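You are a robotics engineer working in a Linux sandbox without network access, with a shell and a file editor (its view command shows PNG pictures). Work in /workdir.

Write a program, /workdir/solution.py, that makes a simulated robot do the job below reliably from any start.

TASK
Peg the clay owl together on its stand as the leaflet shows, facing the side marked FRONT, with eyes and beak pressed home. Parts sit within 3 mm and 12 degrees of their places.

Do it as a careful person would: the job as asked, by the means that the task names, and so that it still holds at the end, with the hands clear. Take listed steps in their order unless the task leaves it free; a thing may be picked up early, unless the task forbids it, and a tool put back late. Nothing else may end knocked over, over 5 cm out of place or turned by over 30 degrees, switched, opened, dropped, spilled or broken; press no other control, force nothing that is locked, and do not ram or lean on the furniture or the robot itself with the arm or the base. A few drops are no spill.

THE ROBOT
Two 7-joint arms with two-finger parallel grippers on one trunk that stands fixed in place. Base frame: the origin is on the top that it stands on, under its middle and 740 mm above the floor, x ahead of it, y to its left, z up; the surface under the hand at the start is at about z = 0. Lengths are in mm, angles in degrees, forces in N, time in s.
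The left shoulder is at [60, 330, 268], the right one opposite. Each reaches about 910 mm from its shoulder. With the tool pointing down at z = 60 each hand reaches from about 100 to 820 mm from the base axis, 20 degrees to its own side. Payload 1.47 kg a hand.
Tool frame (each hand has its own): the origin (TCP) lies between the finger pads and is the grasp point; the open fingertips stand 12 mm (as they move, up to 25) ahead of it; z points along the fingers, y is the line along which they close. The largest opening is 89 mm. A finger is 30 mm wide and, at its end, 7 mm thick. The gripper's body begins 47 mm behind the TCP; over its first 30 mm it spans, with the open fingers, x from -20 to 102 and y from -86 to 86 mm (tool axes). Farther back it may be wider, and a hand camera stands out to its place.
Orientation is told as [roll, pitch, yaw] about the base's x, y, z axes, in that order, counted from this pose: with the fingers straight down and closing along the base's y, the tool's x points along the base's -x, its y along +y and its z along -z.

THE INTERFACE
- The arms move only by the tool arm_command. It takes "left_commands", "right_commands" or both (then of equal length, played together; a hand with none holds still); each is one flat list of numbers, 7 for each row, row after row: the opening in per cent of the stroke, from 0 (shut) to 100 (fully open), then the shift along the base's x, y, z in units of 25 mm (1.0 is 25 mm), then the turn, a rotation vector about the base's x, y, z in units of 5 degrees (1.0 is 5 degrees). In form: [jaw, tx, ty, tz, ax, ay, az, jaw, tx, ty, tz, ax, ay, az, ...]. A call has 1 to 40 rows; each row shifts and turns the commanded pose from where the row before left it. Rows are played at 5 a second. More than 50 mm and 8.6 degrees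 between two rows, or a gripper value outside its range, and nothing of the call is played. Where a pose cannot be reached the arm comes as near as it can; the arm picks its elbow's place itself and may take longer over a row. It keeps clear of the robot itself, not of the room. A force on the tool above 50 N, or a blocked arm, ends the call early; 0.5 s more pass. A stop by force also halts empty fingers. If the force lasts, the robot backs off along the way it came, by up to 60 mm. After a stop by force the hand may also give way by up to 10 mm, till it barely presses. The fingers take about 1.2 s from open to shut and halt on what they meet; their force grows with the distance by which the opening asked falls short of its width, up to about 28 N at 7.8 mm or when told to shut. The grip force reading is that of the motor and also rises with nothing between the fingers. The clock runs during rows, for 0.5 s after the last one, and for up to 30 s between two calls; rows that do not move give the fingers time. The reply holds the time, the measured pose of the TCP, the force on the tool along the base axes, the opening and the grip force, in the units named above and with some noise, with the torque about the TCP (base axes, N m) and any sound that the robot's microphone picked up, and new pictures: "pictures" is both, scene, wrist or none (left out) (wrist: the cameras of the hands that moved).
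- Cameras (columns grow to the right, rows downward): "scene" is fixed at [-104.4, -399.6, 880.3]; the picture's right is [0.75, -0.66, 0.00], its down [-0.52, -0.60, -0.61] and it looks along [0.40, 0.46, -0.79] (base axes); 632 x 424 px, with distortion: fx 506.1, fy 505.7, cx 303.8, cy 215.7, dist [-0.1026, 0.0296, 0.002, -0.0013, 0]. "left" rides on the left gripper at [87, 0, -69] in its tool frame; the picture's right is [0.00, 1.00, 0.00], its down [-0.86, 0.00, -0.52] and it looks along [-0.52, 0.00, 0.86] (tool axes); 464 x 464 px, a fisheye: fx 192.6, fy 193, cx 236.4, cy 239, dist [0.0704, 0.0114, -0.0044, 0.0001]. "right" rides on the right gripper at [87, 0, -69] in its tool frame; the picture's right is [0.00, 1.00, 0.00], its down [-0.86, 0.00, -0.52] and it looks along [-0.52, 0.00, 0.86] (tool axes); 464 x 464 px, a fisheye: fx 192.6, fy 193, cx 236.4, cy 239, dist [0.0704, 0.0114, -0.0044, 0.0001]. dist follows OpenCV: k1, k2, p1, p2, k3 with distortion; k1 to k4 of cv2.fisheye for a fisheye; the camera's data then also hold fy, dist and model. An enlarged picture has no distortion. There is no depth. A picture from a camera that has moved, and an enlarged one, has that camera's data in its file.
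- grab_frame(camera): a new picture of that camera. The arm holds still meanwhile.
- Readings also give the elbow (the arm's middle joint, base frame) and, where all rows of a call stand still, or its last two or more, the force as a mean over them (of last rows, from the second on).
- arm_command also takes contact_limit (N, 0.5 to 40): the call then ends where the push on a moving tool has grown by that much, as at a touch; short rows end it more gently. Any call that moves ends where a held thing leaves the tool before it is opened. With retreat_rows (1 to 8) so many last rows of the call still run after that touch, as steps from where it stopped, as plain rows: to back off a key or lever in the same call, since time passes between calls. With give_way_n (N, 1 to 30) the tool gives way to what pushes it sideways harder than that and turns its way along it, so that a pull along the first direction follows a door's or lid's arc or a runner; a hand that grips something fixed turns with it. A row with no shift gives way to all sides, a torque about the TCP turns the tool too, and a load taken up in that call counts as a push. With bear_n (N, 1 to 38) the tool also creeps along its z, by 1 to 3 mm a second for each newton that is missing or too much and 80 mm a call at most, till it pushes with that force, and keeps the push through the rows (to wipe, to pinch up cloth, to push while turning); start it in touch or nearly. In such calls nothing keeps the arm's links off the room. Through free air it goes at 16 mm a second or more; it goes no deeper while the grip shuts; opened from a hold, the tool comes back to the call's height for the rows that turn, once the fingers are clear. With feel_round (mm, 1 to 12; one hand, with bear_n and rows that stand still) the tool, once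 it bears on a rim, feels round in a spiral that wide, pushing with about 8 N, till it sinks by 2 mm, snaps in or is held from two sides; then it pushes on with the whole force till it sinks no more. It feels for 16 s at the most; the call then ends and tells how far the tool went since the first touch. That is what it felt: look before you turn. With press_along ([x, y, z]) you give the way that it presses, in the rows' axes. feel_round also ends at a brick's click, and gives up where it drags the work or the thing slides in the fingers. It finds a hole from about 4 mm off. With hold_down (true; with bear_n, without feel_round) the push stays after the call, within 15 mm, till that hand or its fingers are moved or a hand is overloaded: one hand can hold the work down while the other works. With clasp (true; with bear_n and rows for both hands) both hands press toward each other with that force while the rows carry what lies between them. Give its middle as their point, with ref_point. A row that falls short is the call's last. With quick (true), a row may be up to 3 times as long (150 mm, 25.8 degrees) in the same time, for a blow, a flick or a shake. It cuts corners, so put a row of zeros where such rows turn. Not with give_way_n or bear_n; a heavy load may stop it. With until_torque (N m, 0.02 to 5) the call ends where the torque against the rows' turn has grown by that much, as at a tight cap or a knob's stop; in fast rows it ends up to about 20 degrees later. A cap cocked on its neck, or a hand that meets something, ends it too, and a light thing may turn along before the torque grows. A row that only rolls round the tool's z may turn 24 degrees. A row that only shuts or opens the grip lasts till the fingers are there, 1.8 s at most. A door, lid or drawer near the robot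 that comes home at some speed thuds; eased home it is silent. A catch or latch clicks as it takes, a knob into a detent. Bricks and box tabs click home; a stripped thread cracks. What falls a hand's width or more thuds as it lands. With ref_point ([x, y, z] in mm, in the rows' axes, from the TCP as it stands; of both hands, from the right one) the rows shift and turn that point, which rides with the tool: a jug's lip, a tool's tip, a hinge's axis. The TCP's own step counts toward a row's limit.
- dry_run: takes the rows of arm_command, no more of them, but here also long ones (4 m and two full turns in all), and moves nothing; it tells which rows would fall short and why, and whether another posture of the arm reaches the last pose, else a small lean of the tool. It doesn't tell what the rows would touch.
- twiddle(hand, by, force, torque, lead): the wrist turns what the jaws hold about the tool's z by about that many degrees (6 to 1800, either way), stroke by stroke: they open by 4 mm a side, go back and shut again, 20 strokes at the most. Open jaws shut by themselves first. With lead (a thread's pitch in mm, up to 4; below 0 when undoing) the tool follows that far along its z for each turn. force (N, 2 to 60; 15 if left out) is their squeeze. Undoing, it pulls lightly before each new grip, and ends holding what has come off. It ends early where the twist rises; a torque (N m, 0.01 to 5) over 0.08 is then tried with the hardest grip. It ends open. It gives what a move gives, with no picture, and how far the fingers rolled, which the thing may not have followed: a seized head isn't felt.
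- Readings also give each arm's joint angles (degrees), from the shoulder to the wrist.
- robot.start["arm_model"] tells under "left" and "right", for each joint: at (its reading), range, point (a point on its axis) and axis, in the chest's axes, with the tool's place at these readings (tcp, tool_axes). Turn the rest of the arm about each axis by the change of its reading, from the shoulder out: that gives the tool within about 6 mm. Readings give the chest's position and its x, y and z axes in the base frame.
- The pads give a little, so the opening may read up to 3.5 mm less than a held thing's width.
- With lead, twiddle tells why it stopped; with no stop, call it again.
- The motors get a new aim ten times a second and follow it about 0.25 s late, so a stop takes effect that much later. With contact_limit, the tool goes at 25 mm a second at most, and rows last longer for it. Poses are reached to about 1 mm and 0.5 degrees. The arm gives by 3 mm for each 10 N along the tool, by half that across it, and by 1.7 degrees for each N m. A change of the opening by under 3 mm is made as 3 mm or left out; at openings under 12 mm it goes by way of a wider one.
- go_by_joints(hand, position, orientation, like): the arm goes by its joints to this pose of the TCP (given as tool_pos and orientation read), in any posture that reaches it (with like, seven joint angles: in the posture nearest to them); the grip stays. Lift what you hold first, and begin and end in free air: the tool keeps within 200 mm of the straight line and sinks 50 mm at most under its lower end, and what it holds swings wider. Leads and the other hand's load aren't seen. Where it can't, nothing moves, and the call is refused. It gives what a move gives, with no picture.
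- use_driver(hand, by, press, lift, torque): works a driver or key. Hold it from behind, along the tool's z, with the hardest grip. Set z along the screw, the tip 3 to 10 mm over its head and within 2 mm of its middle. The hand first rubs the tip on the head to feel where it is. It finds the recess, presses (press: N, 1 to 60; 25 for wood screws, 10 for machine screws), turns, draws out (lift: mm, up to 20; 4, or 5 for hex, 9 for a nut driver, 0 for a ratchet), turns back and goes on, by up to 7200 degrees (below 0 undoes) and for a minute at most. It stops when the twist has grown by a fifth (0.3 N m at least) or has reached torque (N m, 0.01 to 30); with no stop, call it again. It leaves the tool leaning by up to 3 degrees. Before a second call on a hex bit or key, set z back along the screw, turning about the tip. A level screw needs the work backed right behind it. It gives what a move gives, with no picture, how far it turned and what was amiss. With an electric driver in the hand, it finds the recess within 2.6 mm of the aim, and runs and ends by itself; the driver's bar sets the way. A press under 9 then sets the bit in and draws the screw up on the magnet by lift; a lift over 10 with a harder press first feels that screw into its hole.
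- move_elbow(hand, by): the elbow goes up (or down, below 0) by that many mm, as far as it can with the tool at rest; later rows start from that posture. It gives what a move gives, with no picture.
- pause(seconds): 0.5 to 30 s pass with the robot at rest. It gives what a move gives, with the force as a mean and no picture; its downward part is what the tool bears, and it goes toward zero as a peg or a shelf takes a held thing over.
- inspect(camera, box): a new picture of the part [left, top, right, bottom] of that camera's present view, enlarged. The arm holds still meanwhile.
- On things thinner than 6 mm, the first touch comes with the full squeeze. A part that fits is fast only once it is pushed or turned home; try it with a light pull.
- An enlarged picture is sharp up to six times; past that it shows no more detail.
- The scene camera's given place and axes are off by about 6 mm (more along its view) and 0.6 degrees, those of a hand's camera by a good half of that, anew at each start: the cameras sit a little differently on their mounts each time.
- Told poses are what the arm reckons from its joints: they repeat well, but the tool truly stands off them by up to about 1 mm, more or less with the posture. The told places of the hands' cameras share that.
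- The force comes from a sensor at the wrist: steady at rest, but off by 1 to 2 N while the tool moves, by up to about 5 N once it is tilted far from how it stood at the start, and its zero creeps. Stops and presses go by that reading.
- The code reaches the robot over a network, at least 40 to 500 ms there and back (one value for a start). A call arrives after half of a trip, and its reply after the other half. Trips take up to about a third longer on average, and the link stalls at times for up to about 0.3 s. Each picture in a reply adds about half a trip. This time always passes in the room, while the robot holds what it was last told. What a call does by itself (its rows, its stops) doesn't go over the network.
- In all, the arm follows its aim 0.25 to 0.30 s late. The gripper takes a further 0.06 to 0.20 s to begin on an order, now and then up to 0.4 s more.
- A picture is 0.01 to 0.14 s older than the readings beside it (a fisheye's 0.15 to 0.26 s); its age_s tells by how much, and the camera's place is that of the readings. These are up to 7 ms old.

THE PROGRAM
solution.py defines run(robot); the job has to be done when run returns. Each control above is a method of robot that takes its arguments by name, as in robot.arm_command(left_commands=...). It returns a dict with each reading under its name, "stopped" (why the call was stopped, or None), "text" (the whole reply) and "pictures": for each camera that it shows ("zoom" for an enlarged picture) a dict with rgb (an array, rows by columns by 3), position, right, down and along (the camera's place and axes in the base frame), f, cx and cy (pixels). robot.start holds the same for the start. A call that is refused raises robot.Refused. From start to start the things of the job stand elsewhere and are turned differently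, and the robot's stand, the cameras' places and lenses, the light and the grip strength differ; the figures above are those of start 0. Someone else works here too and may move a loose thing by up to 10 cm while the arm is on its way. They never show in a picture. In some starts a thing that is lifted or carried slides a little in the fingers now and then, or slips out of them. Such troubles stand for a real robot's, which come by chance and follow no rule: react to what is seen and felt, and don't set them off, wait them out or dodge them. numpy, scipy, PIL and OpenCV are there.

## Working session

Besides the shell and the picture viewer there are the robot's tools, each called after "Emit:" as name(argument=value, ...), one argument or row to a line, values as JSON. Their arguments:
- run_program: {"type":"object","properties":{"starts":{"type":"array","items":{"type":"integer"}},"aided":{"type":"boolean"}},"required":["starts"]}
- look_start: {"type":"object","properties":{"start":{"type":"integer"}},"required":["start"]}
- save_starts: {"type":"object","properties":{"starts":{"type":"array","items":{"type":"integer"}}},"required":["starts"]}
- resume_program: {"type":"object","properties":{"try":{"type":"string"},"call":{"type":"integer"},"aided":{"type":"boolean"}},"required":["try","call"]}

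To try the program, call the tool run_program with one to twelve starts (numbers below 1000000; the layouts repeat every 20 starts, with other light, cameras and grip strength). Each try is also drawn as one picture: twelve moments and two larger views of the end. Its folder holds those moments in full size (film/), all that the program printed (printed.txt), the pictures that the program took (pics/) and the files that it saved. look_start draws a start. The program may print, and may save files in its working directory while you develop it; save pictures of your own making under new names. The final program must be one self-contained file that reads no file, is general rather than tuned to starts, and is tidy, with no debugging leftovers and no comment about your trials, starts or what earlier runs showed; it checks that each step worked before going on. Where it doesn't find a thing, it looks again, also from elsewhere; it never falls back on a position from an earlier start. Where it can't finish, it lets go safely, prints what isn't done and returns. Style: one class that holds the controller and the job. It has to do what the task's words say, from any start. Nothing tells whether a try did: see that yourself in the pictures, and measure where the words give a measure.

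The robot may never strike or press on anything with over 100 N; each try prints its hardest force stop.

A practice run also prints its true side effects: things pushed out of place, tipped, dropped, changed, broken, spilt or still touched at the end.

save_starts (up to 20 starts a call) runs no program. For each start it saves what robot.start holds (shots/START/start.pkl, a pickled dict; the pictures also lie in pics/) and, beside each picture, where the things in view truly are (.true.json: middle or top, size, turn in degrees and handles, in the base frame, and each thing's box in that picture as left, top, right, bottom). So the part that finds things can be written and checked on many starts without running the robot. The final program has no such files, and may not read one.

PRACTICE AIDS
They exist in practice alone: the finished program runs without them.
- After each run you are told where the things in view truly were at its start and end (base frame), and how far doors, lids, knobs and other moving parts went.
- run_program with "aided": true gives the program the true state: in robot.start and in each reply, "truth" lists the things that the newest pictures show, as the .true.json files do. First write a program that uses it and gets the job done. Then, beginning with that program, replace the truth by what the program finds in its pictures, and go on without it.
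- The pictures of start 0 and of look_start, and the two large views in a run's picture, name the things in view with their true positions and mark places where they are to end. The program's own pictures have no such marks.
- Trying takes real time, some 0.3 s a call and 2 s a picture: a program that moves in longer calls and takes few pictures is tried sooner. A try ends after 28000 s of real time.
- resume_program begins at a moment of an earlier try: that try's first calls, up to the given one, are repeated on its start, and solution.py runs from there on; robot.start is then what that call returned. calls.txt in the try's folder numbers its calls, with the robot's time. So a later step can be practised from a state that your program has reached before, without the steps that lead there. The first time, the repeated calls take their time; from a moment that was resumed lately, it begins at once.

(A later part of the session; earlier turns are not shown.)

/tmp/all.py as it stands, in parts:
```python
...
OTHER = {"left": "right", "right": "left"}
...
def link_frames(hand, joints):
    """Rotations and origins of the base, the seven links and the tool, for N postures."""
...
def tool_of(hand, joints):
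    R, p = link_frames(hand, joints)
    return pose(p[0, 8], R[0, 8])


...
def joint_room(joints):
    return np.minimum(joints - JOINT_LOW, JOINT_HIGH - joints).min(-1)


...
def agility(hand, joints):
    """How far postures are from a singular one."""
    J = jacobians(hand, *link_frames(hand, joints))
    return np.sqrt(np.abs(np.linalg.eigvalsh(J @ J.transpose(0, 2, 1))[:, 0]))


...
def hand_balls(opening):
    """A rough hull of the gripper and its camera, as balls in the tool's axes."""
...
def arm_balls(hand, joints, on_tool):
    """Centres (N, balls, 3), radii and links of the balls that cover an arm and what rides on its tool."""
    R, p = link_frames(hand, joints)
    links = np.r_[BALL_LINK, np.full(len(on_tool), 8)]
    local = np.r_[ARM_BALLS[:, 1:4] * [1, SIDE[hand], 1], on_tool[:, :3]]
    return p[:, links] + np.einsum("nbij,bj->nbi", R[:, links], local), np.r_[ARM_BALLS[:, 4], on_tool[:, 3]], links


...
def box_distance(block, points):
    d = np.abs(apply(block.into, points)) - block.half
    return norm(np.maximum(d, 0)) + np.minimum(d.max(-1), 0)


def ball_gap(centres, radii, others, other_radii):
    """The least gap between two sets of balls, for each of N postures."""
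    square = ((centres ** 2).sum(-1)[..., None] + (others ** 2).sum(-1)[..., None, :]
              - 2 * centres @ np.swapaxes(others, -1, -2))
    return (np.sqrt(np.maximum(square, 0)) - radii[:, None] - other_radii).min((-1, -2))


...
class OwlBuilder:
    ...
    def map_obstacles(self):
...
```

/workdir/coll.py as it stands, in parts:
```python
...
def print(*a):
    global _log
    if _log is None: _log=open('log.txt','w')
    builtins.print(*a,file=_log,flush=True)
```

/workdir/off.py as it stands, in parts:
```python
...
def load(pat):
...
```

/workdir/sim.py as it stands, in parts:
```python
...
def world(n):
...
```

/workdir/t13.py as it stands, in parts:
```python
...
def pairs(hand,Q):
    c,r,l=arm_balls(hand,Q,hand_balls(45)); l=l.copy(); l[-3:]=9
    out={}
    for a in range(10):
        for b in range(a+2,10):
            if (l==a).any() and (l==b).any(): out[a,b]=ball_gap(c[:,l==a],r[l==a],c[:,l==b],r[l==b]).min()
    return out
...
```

```bash
cd /workdir && cat > t14.py <<'E'
from t13 import *
from collections import Counter
data,data2,edges,obst=pickle.load(open('runs/008_start1/exp.pkl','rb'))
b=world(1);b.map_obstacles()
def other(hand,Q,oq):
    c,r,l=arm_balls(hand,Q,hand_balls(40));o,ro,_=arm_balls(OTHER[hand],oq,hand_balls(40));return ball_gap(c,r,o[0],ro).min()
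def feats(hand,a,q,oq):
    Q=np.linspace(a,q,20);P=link_frames(hand,Q)[1];p=pairs(hand,Q)
    c,r,l=arm_balls(hand,Q,hand_balls(40));k=l>=2
    f={k:v for k,v in p.items() if k[1]-k[0]>2 and k!=(6,9)}
    f['other']=other(hand,Q,oq)
    for n,bx in zip(('front','left','right','trunk1','trunk2','mast'),b.obstacles): f[n]=(box_distance(bx,c[:,k])-r[k]).min()
    f['table']=(c[:,k,2]-r[k]).min();f['agil']=agility(hand,q)[0]*1000;f['agil0']=agility(hand,Q).min()*1000
    f['sink']=50+P[:,8,2].min()-min(P[0,8,2],P[-1,8,2]);f['elbz']=P[-1,4,2];f['elbx']=P[-1,4,0];f['q4']=180-q[3];f['room']=joint_room(q);f['q6']=q[5]+95;f['q2']=abs(q[1])
    return f
if __name__=='__main__':
  print(edges,Counter(d[5] for d in data))
  F=[feats(*d[:4]) for d in data];ref=np.array([d[4] is None for d in data]);err=np.array([np.abs(d[4]-d[2]).max() if d[4] is not None else np.nan for d in data])
  pickle.dump(F,open('/tmp/F.pkl','wb'))
  print(np.nanpercentile(err,[50,75,90,95,99,100]))
  for k in F[0]:
    v=np.array([f[k] for f in F]);o=np.argsort(v)
    print(k,' '.join('%d:%d/%d'%(v[i].max(),100*ref[i].mean(),100*(err[i]>8).mean()) for i in np.split(o,[10,20,40,70,110,160,250,400,650])))
  print(Counter((str(d[5])[-70:-35],d[6]) for d in data2).most_common(12), set(k for d in data2 for k in d[7]))
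E
python3 t14.py
```

```text
[[ -10. -596.]
 [ 750.  588.]] Counter({None: 827, 'it found no way there; nothing moved': 101, 'stopped (right hand): the arm was blocked (forearm on something outside); the commanded pose is now the measured one': 5, 'stopped (right hand): the arm was blocked (upper arm on something outside); the commanded pose is now the measured one': 2})
[  1.63   3.91  10.55  31.91 177.84 205.45]
(0, 3) 115:10/40 118:10/70 127:40/40 141:26/33 154:12/27 165:26/22 181:11/18 197:13/6 214:7/3 222:5/4
(0, 4) 166:20/40 170:30/20 177:30/25 185:13/30 192:17/12 199:14/10 206:11/8 218:12/10 280:13/11 317:3/5
(0, 5) 24:50/0 35:10/0 49:25/0 75:3/10 90:12/20 115:12/12 152:15/16 171:10/14 271:12/9 483:6/8
(0, 6) 36:50/0 48:20/0 60:25/0 77:10/3 90:10/10 100:14/6 116:10/15 142:10/13 262:14/12 615:4/9
(0, 8) 31:40/20 48:10/10 64:30/10 84:16/3 109:17/5 132:28/12 162:22/10 200:10/14 287:7/13 614:3/7
(0, 9) 58:20/0 92:40/10 114:25/15 140:23/13 164:35/7 188:24/12 214:16/11 256:11/10 336:6/12 695:3/9
(1, 4) 101:10/20 102:10/20 103:10/15 103:30/6 105:5/12 106:4/12 113:10/12 121:18/13 204:11/9 215:6/8
(1, 5) -7:30/30 -2:30/10 3:25/10 10:13/3 23:12/12 51:8/22 64:14/10 84:10/13 192:12/8 411:6/8
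(1, 6) 23:50/0 27:60/0 34:25/20 38:23/20 40:15/15 43:14/14 48:5/11 69:14/10 198:10/9 544:4/9
(1, 8) 8:50/0 12:30/10 19:20/10 25:30/6 39:25/22 58:28/12 102:15/12 152:10/10 231:8/13 558:2/6
(1, 9) 14:30/20 34:30/10 64:40/10 94:30/6 103:37/10 121:20/18 155:17/11 203:8/10 282:6/12 631:3/8
(2, 5) -3:30/30 9:40/10 26:20/15 36:23/13 42:17/15 48:18/8 51:5/11 68:12/12 142:10/10 251:6/8
(2, 6) 24:60/30 30:30/10 33:15/20 42:36/16 51:7/2 63:14/16 80:12/12 108:11/8 189:10/10 396:4/9
(2, 8) 6:40/20 7:30/0 12:35/25 24:43/3 40:17/15 61:26/6 97:18/13 156:12/10 234:4/12 473:2/8
(2, 9) 34:40/30 56:50/0 73:40/5 92:33/10 109:27/12 127:22/8 156:13/13 203:14/10 280:3/10 535:3/10
(3, 6) 144:10/0 145:0/20 149:25/10 153:16/3 158:27/12 169:12/4 184:20/12 203:15/11 232:8/14 266:3/8
(3, 8) 40:60/10 43:60/0 55:70/10 75:33/13 100:37/2 145:16/14 197:10/11 237:8/10 314:4/12 405:2/9
(3, 9) 96:80/10 133:60/0 150:40/15 171:30/6 184:27/5 201:24/14 235:13/8 283:6/9 359:6/13 466:3/9
(4, 8) -8:90/0 3:70/20 13:65/10 29:43/3 56:32/10 85:10/20 96:6/2 136:3/11 201:8/10 252:3/12
(4, 9) 42:60/10 66:60/10 86:35/10 96:43/6 106:30/5 115:12/8 134:11/11 176:8/9 249:7/12 315:3/10
(5, 8) 4:70/10 6:60/10 11:70/0 24:40/6 39:27/15 49:20/16 56:7/5 69:2/12 71:6/10 79:5/11
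(5, 9) 34:60/10 52:70/20 68:50/15 79:30/3 85:22/10 88:10/4 96:12/10 110:7/11 129:7/10 145:4/11
other 1:0/0 3:20/0 8:15/10 13:26/6 73:15/10 120:22/4 176:10/10 227:13/13 330:8/12 510:7/10
front 41:0/10 52:0/10 89:0/5 122:6/3 162:12/2 208:4/4 260:4/7 312:3/8 424:12/10 676:18/15
left 55:0/0 70:0/10 96:5/25 118:10/20 149:17/10 184:10/14 232:11/13 312:18/12 664:8/7 853:9/9
right 13:0/0 30:0/10 38:10/15 46:20/23 58:15/2 74:8/8 106:5/10 172:9/7 716:12/13 880:11/10
trunk1 61:10/10 69:10/20 94:25/10 113:16/3 144:17/17 172:14/20 200:15/22 205:6/5 211:11/8 317:8/9
trunk2 60:10/10 73:10/0 98:25/10 123:13/10 150:22/12 179:14/16 206:14/24 217:6/8 223:11/8 329:7/8
mast 26:30/10 28:10/20 32:35/15 46:16/13 65:15/15 88:14/16 121:10/15 160:11/15 189:12/5 298:5/8
table 101:0/20 103:20/0 106:10/0 113:30/3 121:7/5 137:8/12 161:11/18 200:14/11 219:4/7 221:13/12
agil 47:0/20 56:0/0 79:5/10 104:20/3 136:10/2 162:18/4 204:11/8 248:13/8 332:10/9 689:9/16
agil0 24:10/20 32:10/0 48:5/5 74:6/3 99:12/5 125:12/10 161:17/6 203:10/8 281:7/11 596:12/14
sink 31:10/10 37:10/10 43:5/15 49:16/20 49:22/5 50:12/12 50:13/13 50:10/9 50:11/10 50:7/9
elbz 227:20/70 237:20/50 284:40/45 325:16/43 377:22/37 416:24/26 463:8/12 512:11/4 553:10/2 565:4/4
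elbx -234:40/30 -229:50/30 -214:35/45 -196:13/33 -171:10/35 -144:10/16 -88:13/6 -6:8/6 81:7/5 335:9/8
q4 7:10/20 7:10/0 7:15/10 7:26/16 7:12/7 7:18/10 7:12/14 20:12/12 46:10/8 148:6/10
room 8:30/30 8:20/0 8:15/10 8:30/0 8:12/12 8:32/12 8:14/12 12:15/12 32:7/11 91:3/8
q6 10:10/10 10:10/0 10:0/0 10:10/6 21:0/10 33:6/2 56:5/17 113:2/12 200:6/9 265:24/11
q2 0:10/20 0:20/30 2:5/5 4:3/13 6:7/0 10:2/0 17:0/2 26:14/0 51:8/4 110:17/26
[(('', None), 328), (("he arm would meet the robot's body;", None), 41), (("e arm would meet the robot's body; ", None), 34), ((': the arm would meet the other arm;', None), 7), ((' the arm would meet the other arm; ', None), 3), (('', 'stopped in row 8 (right hand): the arm was blocked (forearm on something outside); the commanded pose is now the measured one'), 1), (('', 'stopped in row 1 (right hand): the arm was blocked (forearm on something outside); the commanded pose is now the measured one'), 1), (('', 'stopped in row 4 (right hand): the arm was blocked (forearm on something outside); the commanded pose is now the measured one'), 1)] {'left hand out of reach, approached as far as the arm can', 'right hand out of reach, approached as far as the arm can'}
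```

```bash
cd /workdir && cat > t15.py <<'E'
from t14 import *
F=pickle.load(open('/tmp/F.pkl','rb'))
rows=[]
for i,(d,f) in enumerate(zip(data,F)):
    if d[4] is None: continue
    e=d[4]-d[2]
    if np.abs(e).max()>14 or d[5]:
        sg=min((v,k) for k,v in f.items() if isinstance(k,tuple) or k=='other')
        rows.append((np.abs(e).max(),'%d %s like %s e %s from %s t%.1f elbz %d ag %d %s:%d %s'%(i,d[0][0],d[2].round().astype(int),e.round().astype(int),(d[1]-d[2]).round().astype(int),d[6],f['elbz'],f['agil'],sg[1],sg[0],'STOP' if d[5] else '')))
import re
for r in sorted(rows): print(re.sub(' +',' ',r[1]))
import matplotlib;matplotlib.use('Agg');import matplotlib.pyplot as plt
E
python3 t15.py 2>&1 | tail -75
```

```text
621 l like [ 10 -78 40 161 -59 133 -49] e [20 14 -9 -3 2 19 16] from [-14 -24 -9 17 -33 25 -31] t2.0 elbz 368 ag 380 (4, 8):9 
649 l like [ 26 -73 32 140 -38 49 -68] e [ 20 12 -4 -3 -19 16 13] from [ -6 -39 -21 15 25 29 18] t2.0 elbz 394 ag 448 other:9 
623 l like [ 3 -84 34 173 -48 131 -18] e [ 21 12 -15 -4 2 18 21] from [ 28 9 13 -6 8 20 -18] t1.9 elbz 342 ag 292 (2, 8):9 
539 r like [ -12 -85 38 130 128 -53 -108] e [ 21 17 6 3 -20 -21 15] from [-13 -10 12 38 23 21 -32] t1.9 elbz 332 ag 387 (2, 5):3 
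353 r like [-115 -65 23 121 45 170 -88] e [ 18 5 -4 4 9 -12 22] from [ 23 -15 -22 4 36 -6 24] t1.7 elbz 436 ag 497 (4, 8):3 
423 l like [-30 -78 19 173 -23 -14 13] e [ -5 0 -4 -2 -22 -2 18] from [-18 14 10 5 -3 -18 7] t2.4 elbz 379 ag 262 (2, 6):37 
196 r like [ 23 -68 -7 173 -58 -16 20] e [-20 4 8 -5 -18 -17 22] from [-13 12 14 -27 -35 -36 28] t1.4 elbz 424 ag 137 (2, 5):68 
125 l like [ 14 -89 -44 172 -15 -52 23] e [-12 14 -4 -2 -16 -6 23] from [ 4 3 -5 7 -1 -5 -16] t1.8 elbz 312 ag 255 (1, 6):47 
268 l like [-31 -92 52 172 -27 70 18] e [ 22 24 -17 -3 -22 20 22] from [-31 26 -37 -5 20 28 -16] t2.0 elbz 288 ag 337 (2, 5):18 
66 r like [ 13 -69 -29 173 72 116 -52] e [-24 9 16 -1 5 22 -7] from [ 8 22 29 3 15 5 8] t1.6 elbz 414 ag 268 (1, 5):-5 
337 l like [ 19 -71 -46 145 90 0 -149] e [-21 18 6 1 7 24 4] from [ 30 24 -18 19 -13 -31 34] t2.2 elbz 400 ag 68 (1, 5):51 
653 l like [ 8 -30 20 162 -71 124 -78] e [ 24 2 -22 -1 -2 10 4] from [ 56 -41 12 -18 42 -21 52] t1.9 elbz 547 ag 334 (5, 8):74 
386 l like [ 11 -57 -14 173 -64 -46 33] e [-24 3 16 -3 -2 -17 12] from [-1 20 7 6 17 12 23] t1.5 elbz 468 ag 171 (1, 6):47 
516 r like [ 56 -58 34 173 24 -64 -22] e [ 25 12 -11 -3 9 -10 -22] from [ 0 31 -4 5 11 -18 28] t2.0 elbz 461 ag 233 (1, 5):28 
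782 r like [ 32 -43 -3 162 -2 -33 -23] e [ 18 -1 -6 -1 24 -2 -25] from [ 22 32 1 -35 -14 34 0] t1.8 elbz 519 ag 232 (5, 8):75 
884 l like [-103 -1 -28 134 -47 72 15] e [-25 0 25 0 0 0 0] from [-37 7 22 -34 1 -7 -27] t1.8 elbz 561 ag 449 (5, 8):70 
307 l like [ 88 -64 84 158 -38 77 70] e [ 4 26 -5 -3 -14 18 15] from [ 28 42 -17 -14 38 30 21] t1.9 elbz 398 ag 385 (2, 8):3 
23 r like [-30 -70 -64 173 41 122 -81] e [-21 26 26 -4 1 21 -27] from [ 25 20 19 -8 -10 -5 -27] t1.9 elbz 389 ag 291 (2, 8):12 
308 r like [ -38 -54 25 151 -136 66 -49] e [ 27 5 -18 2 -7 13 -14] from [ 13 24 -7 -12 -8 -27 11] t1.7 elbz 478 ag 376 (5, 8):77 
809 r like [ 45 -20 -39 173 -22 -80 10] e [ 27 -17 -16 -1 8 12 -27] from [ 11 7 15 -20 9 36 -40] t2.4 elbz 557 ag 201 (5, 8):61 STOP
124 l like [ 39 -97 -42 173 4 -56 -21] e [-15 16 -7 -1 -20 -2 28] from [-29 13 15 5 29 21 15] t1.9 elbz 270 ag 260 (1, 5):26 
194 r like [ 1 -94 -24 173 -115 -61 62] e [-28 10 6 2 12 -27 -11] from [ 12 21 25 0 -3 -16 -22] t1.7 elbz 293 ag 273 (2, 8):9 
271 l like [ 62 -106 52 144 -46 132 66] e [19 29 3 -5 5 23 30] from [-34 8 -31 31 15 -31 -5] t2.0 elbz 218 ag 495 (1, 8):32 
538 r like [ -34 -84 50 155 145 -32 -134] e [ 17 18 2 5 -27 -17 31] from [ 17 25 -10 15 -4 0 -21] t2.0 elbz 333 ag 376 (2, 5):-7 
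668 l like [ 71 -73 -57 164 57 86 57] e [-28 28 19 -3 12 31 -14] from [-17 39 9 -22 -37 -27 -40] t2.0 elbz 383 ag 364 other:48 
105 r like [ 21 -51 32 173 -30 -55 36] e [ 31 9 -14 2 23 7 -30] from [ 6 22 -32 6 -20 34 -10] t1.8 elbz 486 ag 189 (2, 5):45 
119 l like [ 18 -50 19 173 33 -53 -36] e [ 31 6 -18 -4 12 -13 -23] from [-24 30 -14 2 39 -16 17] t2.0 elbz 494 ag 208 (1, 5):6 
672 l like [ 5 -60 -31 142 91 70 53] e [-31 12 13 1 12 25 3] from [ 44 36 -17 -5 -11 31 -31] t3.2 elbz 453 ag 427 other:5 
450 r like [ -22 -106 14 173 7 75 -27] e [ 33 5 -13 -1 -31 5 30] from [-12 31 -24 4 29 6 44] t2.1 elbz 236 ag 333 (1, 5):25 
916 r like [-61 -60 36 173 101 170 -67] e [ 34 12 -27 -1 -14 -29 -4] from [-21 24 -29 3 -23 -26 31] t2.2 elbz 452 ag 118 (2, 5):-11 
235 l like [ -13 -105 22 173 -81 123 102] e [ 35 13 -3 0 -11 36 3] from [ 6 28 12 4 -12 39 5] t1.7 elbz 237 ag 253 (4, 8):-4 
300 l like [ 59 -61 63 94 -4 78 105] e [ 15 33 16 -3 -36 12 25] from [-30 14 9 -24 10 10 41] t1.9 elbz 429 ag 334 (5, 8):74 
707 l like [ -56 105 -135 136 -58 129 -18] e [ 29 -38 10 -8 3 38 34] from [ 39 -18 8 40 45 -34 0] t2.5 elbz 227 ag 513 (1, 8):23 
315 l like [107 -92 -31 173 4 40 100] e [-26 12 19 -3 43 14 -30] from [-10 13 35 6 -21 18 -24] t2.3 elbz 304 ag 378 (2, 5):49 
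681 l like [ -32 -105 -48 126 16 134 19] e [-24 32 -9 -3 -5 10 -43] from [49 37 16 25 8 26 0] t2.6 elbz 225 ag 598 (2, 8):2 
629 r like [ 22 -66 13 148 -87 -42 24] e [ 33 9 -6 -10 -47 28 39] from [-32 25 -41 30 7 -39 -31] t3.9 elbz 433 ag 196 (1, 6):39 STOP
97 l like [ 29 80 -100 130 44 -17 -3] e [ -3 -30 19 -11 29 -25 -49] from [-30 -27 18 5 5 36 45] t2.9 elbz 329 ag 251 (5, 8):68 
473 r like [ 18 -75 -7 153 27 51 -5] e [ 29 23 -11 -17 52 -14 -42] from [ 13 28 -12 -13 26 29 -13] t2.1 elbz 393 ag 484 (5, 8):72 STOP
508 r like [ -21 -106 28 169 -35 -85 51] e [ 46 28 11 6 17 23 -52] from [ -1 12 28 2 -21 -2 12] t2.2 elbz 231 ag 267 (2, 5):17 
366 r like [ 17 -106 14 164 33 68 -36] e [ 18 34 -9 -5 42 -52 -29] from [-36 20 -15 11 -25 26 40] t4.1 elbz 236 ag 425 (1, 8):35 STOP
288 l like [ 31 -92 61 98 -22 120 49] e [ 8 55 42 -8 -21 31 48] from [48 19 -8 30 18 22 7] t2.0 elbz 284 ag 438 (2, 8):8 
104 l like [ 32 96 -90 125 133 -40 -24] e [-20 -58 38 6 -47 -53 25] from [ 10 -20 20 8 -6 -25 -26] t2.0 elbz 239 ag 345 (5, 8):76 
81 l like [-23 -66 -49 130 34 13 12] e [-58 38 23 -6 59 46 -28] from [-2 16 34 45 41 34 1] t2.2 elbz 416 ag 366 (1, 5):0 
720 l like [ 48 91 -107 150 -47 118 -12] e [ 23 -59 -11 -9 7 43 51] from [-39 -48 18 3 12 33 -28] t2.7 elbz 279 ag 496 (1, 9):13 
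55 l like [ -10 -90 -56 173 -16 17 -105] e [-11 12 21 -2 60 5 -40] from [ 41 38 3 -11 -35 -3 40] t2.8 elbz 299 ag 358 (2, 5):68 
213 r like [ 15 -95 35 162 -27 11 94] e [ 61 36 -16 7 -38 41 3] from [ 39 37 -4 16 -14 13 -16] t1.7 elbz 285 ag 372 (2, 6):33 STOP
131 l like [ -49 -106 -53 173 36 5 22] e [-49 45 24 -6 60 61 -32] from [ 20 25 -7 6 -42 -28 2] t2.9 elbz 217 ag 269 (1, 5):44 
222 l like [ 70 93 -131 167 -91 43 167] e [ 59 -41 -32 3 -23 63 -12] from [-42 -11 -18 11 -33 -16 -32] t2.9 elbz 287 ag 286 (1, 6):38 
58 l like [ 0 -86 -48 122 45 -5 -85] e [-44 54 -9 -5 65 58 -20] from [-46 20 3 38 18 46 -42] t1.9 elbz 323 ag 263 (5, 8):68 
690 l like [-79 44 -71 125 -39 124 -32] e [ 67 -76 -56 -10 5 39 60] from [ 21 -22 6 12 -2 -13 2] t2.3 elbz 466 ag 454 (5, 8):77 
113 r like [ 21 -86 4 173 -60 -34 24] e [ 55 32 16 -5 81 -18 -68] from [19 30 34 -2 26 0 7] t3.3 elbz 342 ag 154 (2, 5):42 STOP
389 l like [ 9 -34 -23 173 -36 -61 17] e [-90 -11 70 -7 -6 -33 45] from [-26 -7 35 -11 -37 -16 11] t2.2 elbz 538 ag 217 (5, 8):66 
221 l like [ -26 106 -125 173 -29 -34 80] e [ 48 -43 -20 -10 -93 69 55] from [ 15 -19 17 4 -53 48 -33] t2.6 elbz 215 ag 235 (1, 6):47 
319 l like [ 23 -103 -1 161 44 41 27] e [ 70 25 11 -21 78 -95 -87] from [12 16 1 16 29 36 27] t3.4 elbz 255 ag 409 (1, 5):-9 
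906 r like [ -15 -106 -23 173 42 53 -56] e [-105 26 24 -6 47 96 -31] from [-32 33 -2 -18 -11 37 19] t2.4 elbz 233 ag 325 (1, 5):36 
899 l like [-124 -96 0 168 35 -12 -16] e [ -35 19 -25 -11 -115 -29 105] from [ 9 29 -21 -6 -8 -19 0] t3.0 elbz 289 ag 262 (1, 5):67 
817 r like [ 57 -36 15 173 4 -54 -8] e [ -23 -30 23 -15 154 78 -129] from [ -5 16 -33 -30 -33 35 48] t4.6 elbz 535 ag 211 (2, 5):63 
830 l like [ 68 -102 37 108 100 117 12] e [-136 69 -108 2 -158 -48 81] from [-29 26 13 -12 -22 20 -10] t5.5 elbz 247 ag 465 (5, 8):69 
338 l like [ -8 -96 -8 173 59 42 -165] e [ -11 43 -18 -15 -167 -101 139] from [ 6 44 -32 -27 38 -18 20] t4.9 elbz 286 ag 290 (1, 5):20 
644 r like [ 79 13 -2 128 -6 -85 12] e [-106 29 117 7 171 144 146] from [-33 -11 33 -7 -48 29 12] t6.0 elbz 541 ag 465 (5, 8):54 
230 l like [ 160 80 -143 173 -90 149 110] e [-168 -153 174 0 -6 14 -1] from [-13 -10 12 4 10 -39 27] t4.8 elbz 358 ag 197 (4, 8):42 
164 r like [ 65 -15 -61 144 19 -78 -97] e [ -47 -21 40 0 -180 128 175] from [-13 2 15 -10 12 27 9] t4.7 elbz 557 ag 216 (5, 8):67 
545 l like [ -38 -67 -106 127 -72 -45 99] e [ -17 -1 26 3 180 70 -167] from [ -5 38 16 8 -39 -5 -17] t5.2 elbz 370 ag 209 (5, 8):72 
860 l like [ 13 -68 -13 119 -24 93 -6] e [ -63 39 8 -26 -137 -181 133] from [ 25 39 23 1 8 -37 33] t3.8 elbz 423 ag 470 (5, 8):69 
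192 l like [-92 61 -75 173 44 -82 -34] e [ 71 -12 -64 3 -184 144 127] from [ 16 -34 6 -9 -35 18 7] t4.3 elbz 399 ag 239 (1, 5):34 
321 r like [ 6 -65 6 173 -156 66 -30] e [ 114 100 -125 -6 186 -161 -138] from [-11 18 4 6 15 -13 -19] t5.3 elbz 440 ag 272 (1, 6):46 
493 l like [-105 -89 -2 150 56 122 167] e [ 134 22 -3 -14 101 -186 -80] from [ 7 39 -32 25 -3 24 -14] t5.3 elbz 325 ag 478 (2, 9):7 
519 l like [-37 67 -20 32 83 -51 41] e [ 26 -25 -39 50 -189 86 -152] from [ 26 -20 22 8 40 -27 -7] t5.4 elbz 338 ag 19 (5, 8):65 
339 r like [ -49 -106 -45 173 -57 -55 -42] e [-97 13 23 5 200 149 -92] from [ 45 14 24 6 -46 -23 -17] t8.3 elbz 222 ag 194 (2, 9):29 
77 r like [ -1 -82 17 173 107 130 -41] e [ 84 46 -55 -12 -205 -199 140] from [-11 36 -29 2 0 -35 15] t5.3 elbz 358 ag 231 (1, 5):3 
Traceback (most recent call last):
  File "/workdir/t15.py", line 12, in <module>
    import matplotlib;matplotlib.use('Agg');import matplotlib.pyplot as plt
    ^^^^^^^^^^^^^^^^^
ModuleNotFoundError: No module named 'matplotlib'
```

```bash
cd /workdir && cat > t15.py <<'E'
from t14 import *
import re
F=pickle.load(open('/tmp/F.pkl','rb'))
rows=[]
for i,(d,f) in enumerate(zip(data,F)):
    far=d[4] is not None and np.abs(d[4]-d[2]).max()>100
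    if d[4] is None or far:
        sg=min((v,k) for k,v in f.items() if isinstance(k,tuple) and k not in((1,5),(2,5)) or k=='other')
        T=tool_of(d[0],d[2]);T0=tool_of(d[0],d[1])
        rows.append((sg[0],'%d %s like %s from %s tcp %s z%s elb %d %d %s:%d %s'%(i,d[0][0],d[2].round().astype(int),(d[1]-d[2]).round().astype(int),T[:3,3].round(),T[:3,2].round(1),f['elbx'],f['elbz'],sg[1],sg[0],'FAR' if far else '')))
for r in sorted(rows)[-50:]: print(re.sub(' +',' ',r[1]))
print()
for d in data2:
    if d[5]:
        p=pairs(d[0],d[3][None]); p={k:round(v) for k,v in p.items() if k[1]-k[0]>2 and k!=(6,9) and v<45}
        print(re.sub(' +',' ',str(d[3].round().astype(int))),'other %d'%other(d[0],d[3],d[2]) if 'other arm' in d[5][0] else p)
E
python3 t15.py 2>&1
```

```text
34 r like [ -48 -58 -36 173 50 166 -109] from [ -4 13 -2 -4 -9 -23 1] tcp [ 38. -233. 450.] z[-0.3 0.8 0.4] elb -114 460 (5, 8):13 
731 l like [ 41 -2 -120 173 -45 140 -15] from [21 41 -2 5 -9 14 37] tcp [-92. 363. 348.] z[-0.6 -0.4 0.7] elb 63 560 (1, 8):15 
251 l like [ 54 -46 32 173 -40 123 94] from [-27 -15 -6 0 -6 27 -18] tcp [202. 387. 318.] z[0.4 0.9 0.1] elb -67 505 (1, 8):18 
643 l like [-22 -43 -48 135 -16 109 -32] from [ 32 -44 20 24 -9 2 25] tcp [ 72. 523. 262.] z[-0.1 -0.6 -0.8] elb -116 506 (1, 8):19 
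24 r like [-67 -22 -61 173 48 141 -98] from [ 16 -23 23 -4 -8 2 -9] tcp [ 161. -400. 405.] z[0.6 0.4 0.7] elb -15 549 (2, 8):19 
869 r like [ 2 -99 -44 160 35 148 -43] from [ 6 20 19 -17 -7 4 -1] tcp [ -57. -277. 354.] z[-0.6 0.7 -0.4] elb -233 258 (2, 8):20 
32 l like [ 8 -32 57 171 16 -85 -27] from [-18 -6 -32 -19 -24 50 -23] tcp [227. -3. 467.] z[ 0.5 -0.7 0.5] elb -75 531 (2, 6):21 
142 l like [ -26 -104 -46 151 134 -33 -100] from [-19 34 12 26 1 37 20] tcp [ 77. 650. 376.] z[ 0.7 0.7 -0. ] elb -219 233 (1, 6):21 
744 r like [ 53 23 3 127 -64 160 -62] from [ 36 -13 -14 -20 24 -9 4] tcp [ 314. -215. 399.] z[-0.1 -0.7 0.7] elb 157 516 (4, 8):22 
217 r like [ 11 -38 70 169 -111 46 139] from [-42 -11 -48 -27 -5 -22 -31] tcp [323. -53. 201.] z[ 0.9 0.3 -0. ] elb -111 510 (2, 6):22 
603 l like [-115 -42 86 159 -49 146 11] from [ 30 -41 -44 -19 -26 12 -19] tcp [ 91. 397. 450.] z[-0.5 -0.4 0.7] elb 190 487 (2, 8):23 
422 l like [ -6 -61 55 173 -12 -19 25] from [-42 -2 -26 5 -15 -14 -5] tcp [373. 64. 310.] z[ 0.9 -0.3 -0.3] elb -176 434 (2, 6):23 
461 r like [ -4 -83 51 173 60 56 -30] from [-34 18 -39 2 -40 37 -1] tcp [ 313. -170. 200.] z[ 0.5 0.1 -0.8] elb -222 336 (2, 6):23 
244 l like [ 3 -77 -16 173 -49 160 80] from [ -5 31 37 6 -48 -31 15] tcp [-81. 462. 313.] z[-1. 0.2 -0.2] elb -212 384 (4, 8):24 
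892 r like [ -52 -1 28 173 138 125 -106] from [ 32 1 -16 1 -34 -20 30] tcp [ 439. -313. 335.] z[0.7 0.3 0.6] elb 105 561 (0, 5):24 
843 r like [-40 6 34 173 105 116 -47] from [ 21 -9 17 -6 -15 -6 -19] tcp [ 318. -110. 273.] z[0.3 0.8 0.5] elb 136 554 (0, 5):24 
253 l like [ 41 -25 85 168 -23 87 59] from [ -1 -35 -12 -3 -6 26 -8] tcp [183. 242. 165.] z[ 0.9 0.5 -0.1] elb -65 535 (2, 6):26 
44 r like [-28 -25 40 153 71 162 -40] from [ 10 -28 -15 -4 33 -26 13] tcp [ 95. -125. 447.] z[-0.8 0.3 0.5] elb 0 551 (5, 8):26 
401 l like [-63 -48 48 173 -71 -21 36] from [ 34 29 -37 4 -20 -36 13] tcp [409. 381. 150.] z[ 0.6 0.4 -0.7] elb 5 489 (2, 6):27 
908 r like [-108 -102 -20 173 96 158 -98] from [-11 11 20 4 -6 -9 14] tcp [ 215. -167. 439.] z[ 0.6 0.8 -0.1] elb 134 255 (5, 8):28 
339 r like [ -49 -106 -45 173 -57 -55 -42] from [ 45 14 24 6 -46 -23 -17] tcp [ -2. -380. 648.] z[ 0.3 -0.1 1. ] elb -160 222 (2, 9):29 FAR
842 r like [-51 8 30 173 116 142 -81] from [ 33 -11 21 -6 -25 -31 15] tcp [ 368. -255. 371.] z[0.4 0.4 0.8] elb 133 552 (0, 5):30 
277 l like [ 80 -59 98 152 -56 152 70] from [ 20 -35 -37 -1 25 4 -10] tcp [-70. 357. 456.] z[0.5 0.4 0.7] elb -34 414 (5, 8):32 
601 l like [-70 -64 71 160 -97 141 -41] from [-15 -19 -29 -21 21 17 33] tcp [187. 275. 573.] z[-0.5 -0.3 0.8] elb 18 411 (5, 8):40 
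608 l like [ 5 -96 12 173 -80 145 -51] from [-28 31 4 6 -7 -15 -37] tcp [-54. 513. 414.] z[-0.7 0.7 -0.1] elb -236 290 (1, 6):40 
677 r like [101 18 -54 152 77 152 112] from [ 24 -9 -28 -37 19 -15 10] tcp [ 30. -52. 353.] z[-0.7 0.2 0.7] elb 77 536 (5, 8):41 
230 l like [ 160 80 -143 173 -90 149 110] from [-13 -10 12 4 10 -39 27] tcp [-50. 360. 521.] z[-0.9 0.2 0.4] elb -193 358 (4, 8):42 FAR
77 r like [ -1 -82 17 173 107 130 -41] from [-11 36 -29 2 0 -35 15] tcp [ 12. -45. 426.] z[-0.7 0.7 0. ] elb -222 358 (1, 6):45 FAR
321 r like [ 6 -65 6 173 -156 66 -30] from [-11 18 4 6 15 -13 -19] tcp [ 388. -340. 529.] z[ 0.7 -0.2 0.7] elb -182 440 (1, 6):46 FAR
877 r like [ 12 22 29 103 101 140 -37] from [ 0 -36 -20 17 -16 12 0] tcp [252. 39. 555.] z[-0.8 0. 0.6] elb 202 523 (5, 8):47 
115 l like [ 40 -71 -33 173 41 -85 3] from [-54 49 31 2 49 5 -31] tcp [297. 562. 478.] z[0.7 0.7 0.3] elb -121 404 (1, 6):49 
108 r like [-10 -77 -13 172 -51 -51 23] from [ 36 26 13 7 25 -17 -24] tcp [ 264. -258. 607.] z[0.8 0.3 0.6] elb -212 383 (1, 6):49 
102 r like [ -9 -59 5 163 -32 -52 32] from [ 35 30 -5 16 -17 31 -5] tcp [ 338. -203. 626.] z[0.8 0.4 0.5] elb -161 463 (1, 6):49 
644 r like [ 79 13 -2 128 -6 -85 12] from [-33 -11 33 -7 -48 29 12] tcp [159. 215. 526.] z[0.1 0.8 0.6] elb 84 541 (5, 8):54 FAR
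147 l like [ -56 -97 -34 173 11 -43 -156] from [40 12 6 0 56 2 18] tcp [-105. 559. 593.] z[-0.1 0.8 0.6] elb -129 275 (1, 6):54 
494 r like [-10 -53 10 173 -61 -85 96] from [-14 0 -20 -16 -29 34 -10] tcp [228. -88. 481.] z[0.4 0.9 0.3] elb -136 486 (5, 8):54 
338 l like [ -8 -96 -8 173 59 42 -165] from [ 6 44 -32 -27 38 -18 20] tcp [325. 297. 454.] z[ 0.9 -0.5 -0.1] elb -234 286 (1, 6):57 FAR
192 l like [-92 61 -75 173 44 -82 -34] from [ 16 -34 6 -9 -35 18 7] tcp [-320. 298. 354.] z[-0.9 -0.3 0.4] elb 0 399 (5, 8):57 FAR
906 r like [ -15 -106 -23 173 42 53 -56] from [-32 33 -2 -18 -11 37 19] tcp [ 284. -327. 454.] z[ 0.9 0.5 -0.1] elb -230 233 (1, 6):61 FAR
519 l like [-37 67 -20 32 83 -51 41] from [ 26 -20 22 8 40 -27 -7] tcp [452. 984. 462.] z[-0.1 1. 0.3] elb 280 338 (5, 8):65 FAR
327 l like [ 34 -36 15 173 46 -63 -109] from [-18 -13 -23 -15 -6 44 38] tcp [394. 204. 450.] z[ 1. -0.1 0.2] elb -57 534 (1, 6):65 
164 r like [ 65 -15 -61 144 19 -78 -97] from [-13 2 15 -10 12 27 9] tcp [ 539. -439. 528.] z[ 0.8 -0.4 0.4] elb 79 557 (5, 8):67 FAR
830 l like [ 68 -102 37 108 100 117 12] from [-29 26 13 -12 -22 20 -10] tcp [-463. 486. 348.] z[-0.5 -0.1 -0.9] elb -80 247 (5, 8):69 FAR
817 r like [ 57 -36 15 173 4 -54 -8] from [ -5 16 -33 -30 -33 35 48] tcp [193. 46. 438.] z[0.4 0.9 0.1] elb -21 535 (5, 8):69 FAR
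860 l like [ 13 -68 -13 119 -24 93 -6] from [ 25 39 23 1 8 -37 33] tcp [242. 467. 534.] z[ 0.6 0.2 -0.8] elb -183 423 (5, 8):69 FAR
90 r like [ 28 -52 -12 154 -78 -48 73] from [ 11 31 -41 -14 29 20 -2] tcp [251. -63. 554.] z[0.4 0.9 0.1] elb -110 488 (5, 8):70 
555 l like [ 23 -31 -32 155 112 77 2] from [-14 4 24 -17 -19 -20 -30] tcp [458. 195. 441.] z[ 0.5 -0.8 0.4] elb -30 542 (5, 8):72 
545 l like [ -38 -67 -106 127 -72 -45 99] from [ -5 38 16 8 -39 -5 -17] tcp [-351. 707. 382.] z[-0.2 0.9 0.3] elb -187 370 (5, 8):72 FAR
899 l like [-124 -96 0 168 35 -12 -16] from [ 9 29 -21 -6 -8 -19 0] tcp [-104. 448. 635.] z[-0.6 0.7 0.5] elb 226 289 (5, 8):74 FAR
680 r like [115 -29 -97 112 95 101 128] from [ 2 15 10 -9 -9 6 1] tcp [459. -89. 585.] z[-0.3 0.7 0.6] elb 168 521 (5, 8):78 

[ -52 -45 -38 169 41 143 -108] {(1, 6): 40, (1, 8): 26, (2, 8): 19}
[-23 2 -8 174 106 143 -52] {(0, 5): 22, (1, 5): 12, (2, 5): 39}
[ 3 -42 -55 174 82 135 -39] {(1, 5): 0}
[-13 -32 -26 168 44 129 -58] {(1, 8): 31, (2, 8): 18}
[ 4 -16 -26 174 80 93 -61] {(1, 5): 6}
[ 21 -47 0 176 87 121 -45] {(1, 5): -6, (1, 6): 41, (2, 5): 36}
[-54 -44 27 174 92 107 -38] {(1, 5): -1, (1, 6): 42, (2, 5): 8, (2, 6): 43}
[ 9 -18 4 175 93 -85 17] {(0, 5): 42, (1, 5): 1, (2, 5): 29}
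[ -4 -32 13 176 89 -69 -11] {(1, 5): -2, (1, 6): 43, (2, 5): 22}
[-13 -22 -2 175 90 -80 -28] {(1, 5): 2, (2, 5): 40}
[ -5 -20 5 175 71 -69 -19] {(1, 5): 5}
[-102 -70 -28 175 94 65 -9] {(1, 5): -6, (1, 6): 40, (2, 5): 41}
[-46 -69 -34 177 135 4 -80] {(1, 5): 19, (1, 6): 22}
[ 53 -17 24 133 -139 11 10] other 7
[ 19 -79 9 176 -51 159 77] {(1, 6): 20, (1, 8): 23, (2, 8): 40, (4, 8): 22, (5, 8): 26}
[ 27 -60 26 173 -46 150 76] {(1, 6): 27, (1, 8): 21, (5, 8): 41}
[ 40 -60 73 166 -29 113 51] {(1, 8): 32, (2, 5): 17, (2, 6): 31, (2, 8): 28}
[ 54 -54 37 174 -40 112 78] {(1, 8): 34, (2, 5): 35, (2, 6): 42}
[ 63 -85 23 178 -30 102 89] {(1, 6): 41, (1, 8): 18, (2, 5): 44}
[ 31 -84 5 178 -12 93 77] {(0, 8): 26, (1, 6): 45, (1, 8): 20}
[ 33 -98 -15 164 13 98 53] {(1, 8): 19, (2, 8): 44}
[-62 -66 16 168 -7 98 1] {(0, 8): 24, (1, 8): 31}
[ 29 -98 21 176 -31 101 61] {(1, 8): 32}
[ 86 -109 73 155 -34 148 72] {(1, 8): 37, (2, 6): 38, (2, 8): 27, (5, 8): 44}
[ 98 -58 56 164 -23 110 100] {(1, 8): 10, (2, 5): 38, (2, 8): 34}
[ 34 -87 0 178 73 77 54] {(1, 5): -10, (1, 6): 32, (2, 5): 38}
[ 8 -62 -12 176 87 15 -92] {(1, 5): -6, (1, 6): 40, (2, 5): 40}
[-18 -86 -1 175 8 94 3] {(1, 8): 35, (2, 8): 43}
[ 14 42 -76 174 72 158 -104] {(0, 5): 38, (0, 6): 40, (1, 5): 6, (4, 8): 45, (5, 8): 27}
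[ 22 53 -84 174 78 161 -91] {(0, 5): 43, (1, 5): 1, (4, 8): 35, (5, 8): 24}
[ 40 42 -75 174 83 166 -65] {(0, 5): 25, (1, 5): 2, (1, 6): 44, (4, 8): 25, (5, 8): 15}
[ 54 13 -97 174 82 172 -40] {(0, 5): 31, (1, 5): 2, (4, 8): 17, (5, 8): 4}
[ 28 5 -61 174 69 169 -57] {(0, 5): 30, (1, 5): 9, (4, 8): 17, (5, 8): 8}
[ 31 -3 -46 174 60 148 -28] {(0, 5): 40, (1, 5): 16}
[ 36 -8 -53 174 54 135 17] {(0, 5): 43, (1, 5): 17, (1, 8): 36, (2, 8): 42}
[ 93 6 -35 105 89 96 40] other 8
[ 20 -70 34 158 -14 110 63] {(1, 8): 18}
[ 43 -35 -27 174 83 74 -7] {(1, 5): 1, (2, 5): 45}
[-18 -96 -7 176 -6 90 15] {(1, 8): 39}
[-38 -65 13 175 21 93 -31] {(0, 8): 31, (1, 8): 30, (2, 8): 24}
[-98 -50 -35 175 53 146 154] {(1, 5): 18, (1, 6): 38, (1, 8): 22, (1, 9): 39, (2, 8): 11, (2, 9): 8, (4, 9): 43, (5, 9): 34}
[-22 -94 57 171 -55 -87 63] {(2, 5): 18, (2, 6): 24}
[ 4 -84 28 175 145 14 -141] {(1, 5): 11, (1, 6): 30, (2, 5): -9, (2, 6): 31}
[ -18 -59 40 171 142 -32 -155] {(1, 5): 23, (1, 6): 36, (2, 5): -7, (2, 6): 35}
[ 20 -5 24 177 52 -86 -7] {(0, 5): 35, (1, 5): 16, (1, 6): 41, (2, 5): 44, (2, 6): 45}
[ -3 -9 2 137 -8 134 42] {(1, 8): 23}
[-11 -64 14 154 -8 109 37] {(1, 8): 24}
[ 6 -60 25 149 2 111 56] {(1, 8): 12, (2, 8): 36}
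[-10 -78 11 143 -14 127 47] {(1, 8): 14}
[-43 -87 36 177 -51 161 -56] {(1, 6): 21, (1, 8): 20, (1, 9): 23, (2, 5): 30, (2, 6): 33, (2, 8): 18, (2, 9): 35, (4, 8): 29, (5, 8): 26}
[ 9 -102 11 161 -30 113 -31] {(1, 8): 15}
[ 10 -87 -28 159 -25 112 -7] {(1, 8): 19}
[ 47 1 29 142 -64 -49 -3] other 12
[ 23 -103 -20 177 -32 103 -33] {(0, 8): 33, (1, 6): 40, (1, 8): 19}
[ 39 -33 12 166 -52 142 -69] {(1, 9): 15}
[ 46 13 44 113 0 66 -3] other 13
[ 47 3 43 111 -11 90 11] other 39
[ -40 41 -108 165 -34 120 -57] {(1, 8): 24, (1, 9): 34}
[100 -8 -40 153 -19 115 25] {(0, 8): 16, (1, 8): 9}
[ 99 -10 -35 145 8 114 31] {(0, 8): 31, (1, 8): 16}
[ -11 76 -132 164 -20 100 -42] {(1, 8): 25, (2, 8): 44}
[ 84 -25 -26 136 2 132 6] {(1, 8): 22}
[ -17 87 -128 176 -13 95 -18] {(1, 8): 26, (2, 8): 41}
[-11 51 -79 168 -40 131 -13] {(1, 8): 14}
[ 9 43 -89 153 -35 150 -40] {(1, 9): 14, (2, 8): 32}
[ 62 39 -122 178 -54 155 22] {(1, 6): 24, (1, 8): 20, (2, 8): 34, (5, 8): 39}
[ 22 8 41 142 -14 131 -59] {(1, 8): 18, (2, 8): 36, (2, 9): 34}
[ 48 40 -131 170 -39 121 74] {(1, 8): 35, (2, 8): 45}
[ 81 28 -109 175 -30 98 74] {(0, 8): 42, (1, 8): 34}
[ 76 8 -12 66 0 120 -84] other 34
[ 90 4 -6 115 20 46 -100] other 15
[ 64 -12 -65 157 -25 148 82] {(1, 8): 21, (2, 8): 23, (5, 8): 44}
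[ 42 42 66 84 -48 93 -90] other 16
[ 60 21 26 91 -33 71 -43] other 10
[ 29 20 53 118 170 26 -61] other 13
[ -3 2 -42 158 -153 -81 70] {(1, 8): 10, (2, 8): 20}
[-20 0 13 174 104 105 -76] {(0, 5): 24, (1, 5): 4, (2, 5): 15}
[ -8 -21 -4 175 68 113 -67] {(1, 5): 8}
[ 7 -32 -22 178 34 97 -69] {(0, 8): 38, (1, 5): 27, (1, 8): 25, (2, 8): 11}
[-16 -69 -22 176 30 96 -43] {(1, 5): 38, (1, 8): 34, (2, 8): 26}
[-111 -92 -14 177 84 163 -99] {(1, 5): -11, (1, 6): 34, (2, 5): 38, (4, 8): 29, (5, 8): 19}
[-82 -35 8 176 78 144 -36] {(1, 5): -2, (1, 6): 44, (2, 5): 38, (2, 6): 33, (2, 8): 22}
[-26 -53 9 176 90 141 -69] {(1, 5): -6, (1, 6): 39, (2, 5): 23}
[ -7 -26 2 175 69 126 -63] {(1, 5): 6, (2, 6): 43, (2, 8): 30}
[ 8 -60 -71 181 27 92 -67] {(0, 5): 35, (1, 5): 19, (1, 6): 30, (1, 8): 35, (2, 5): 43, (2, 8): 43}
```

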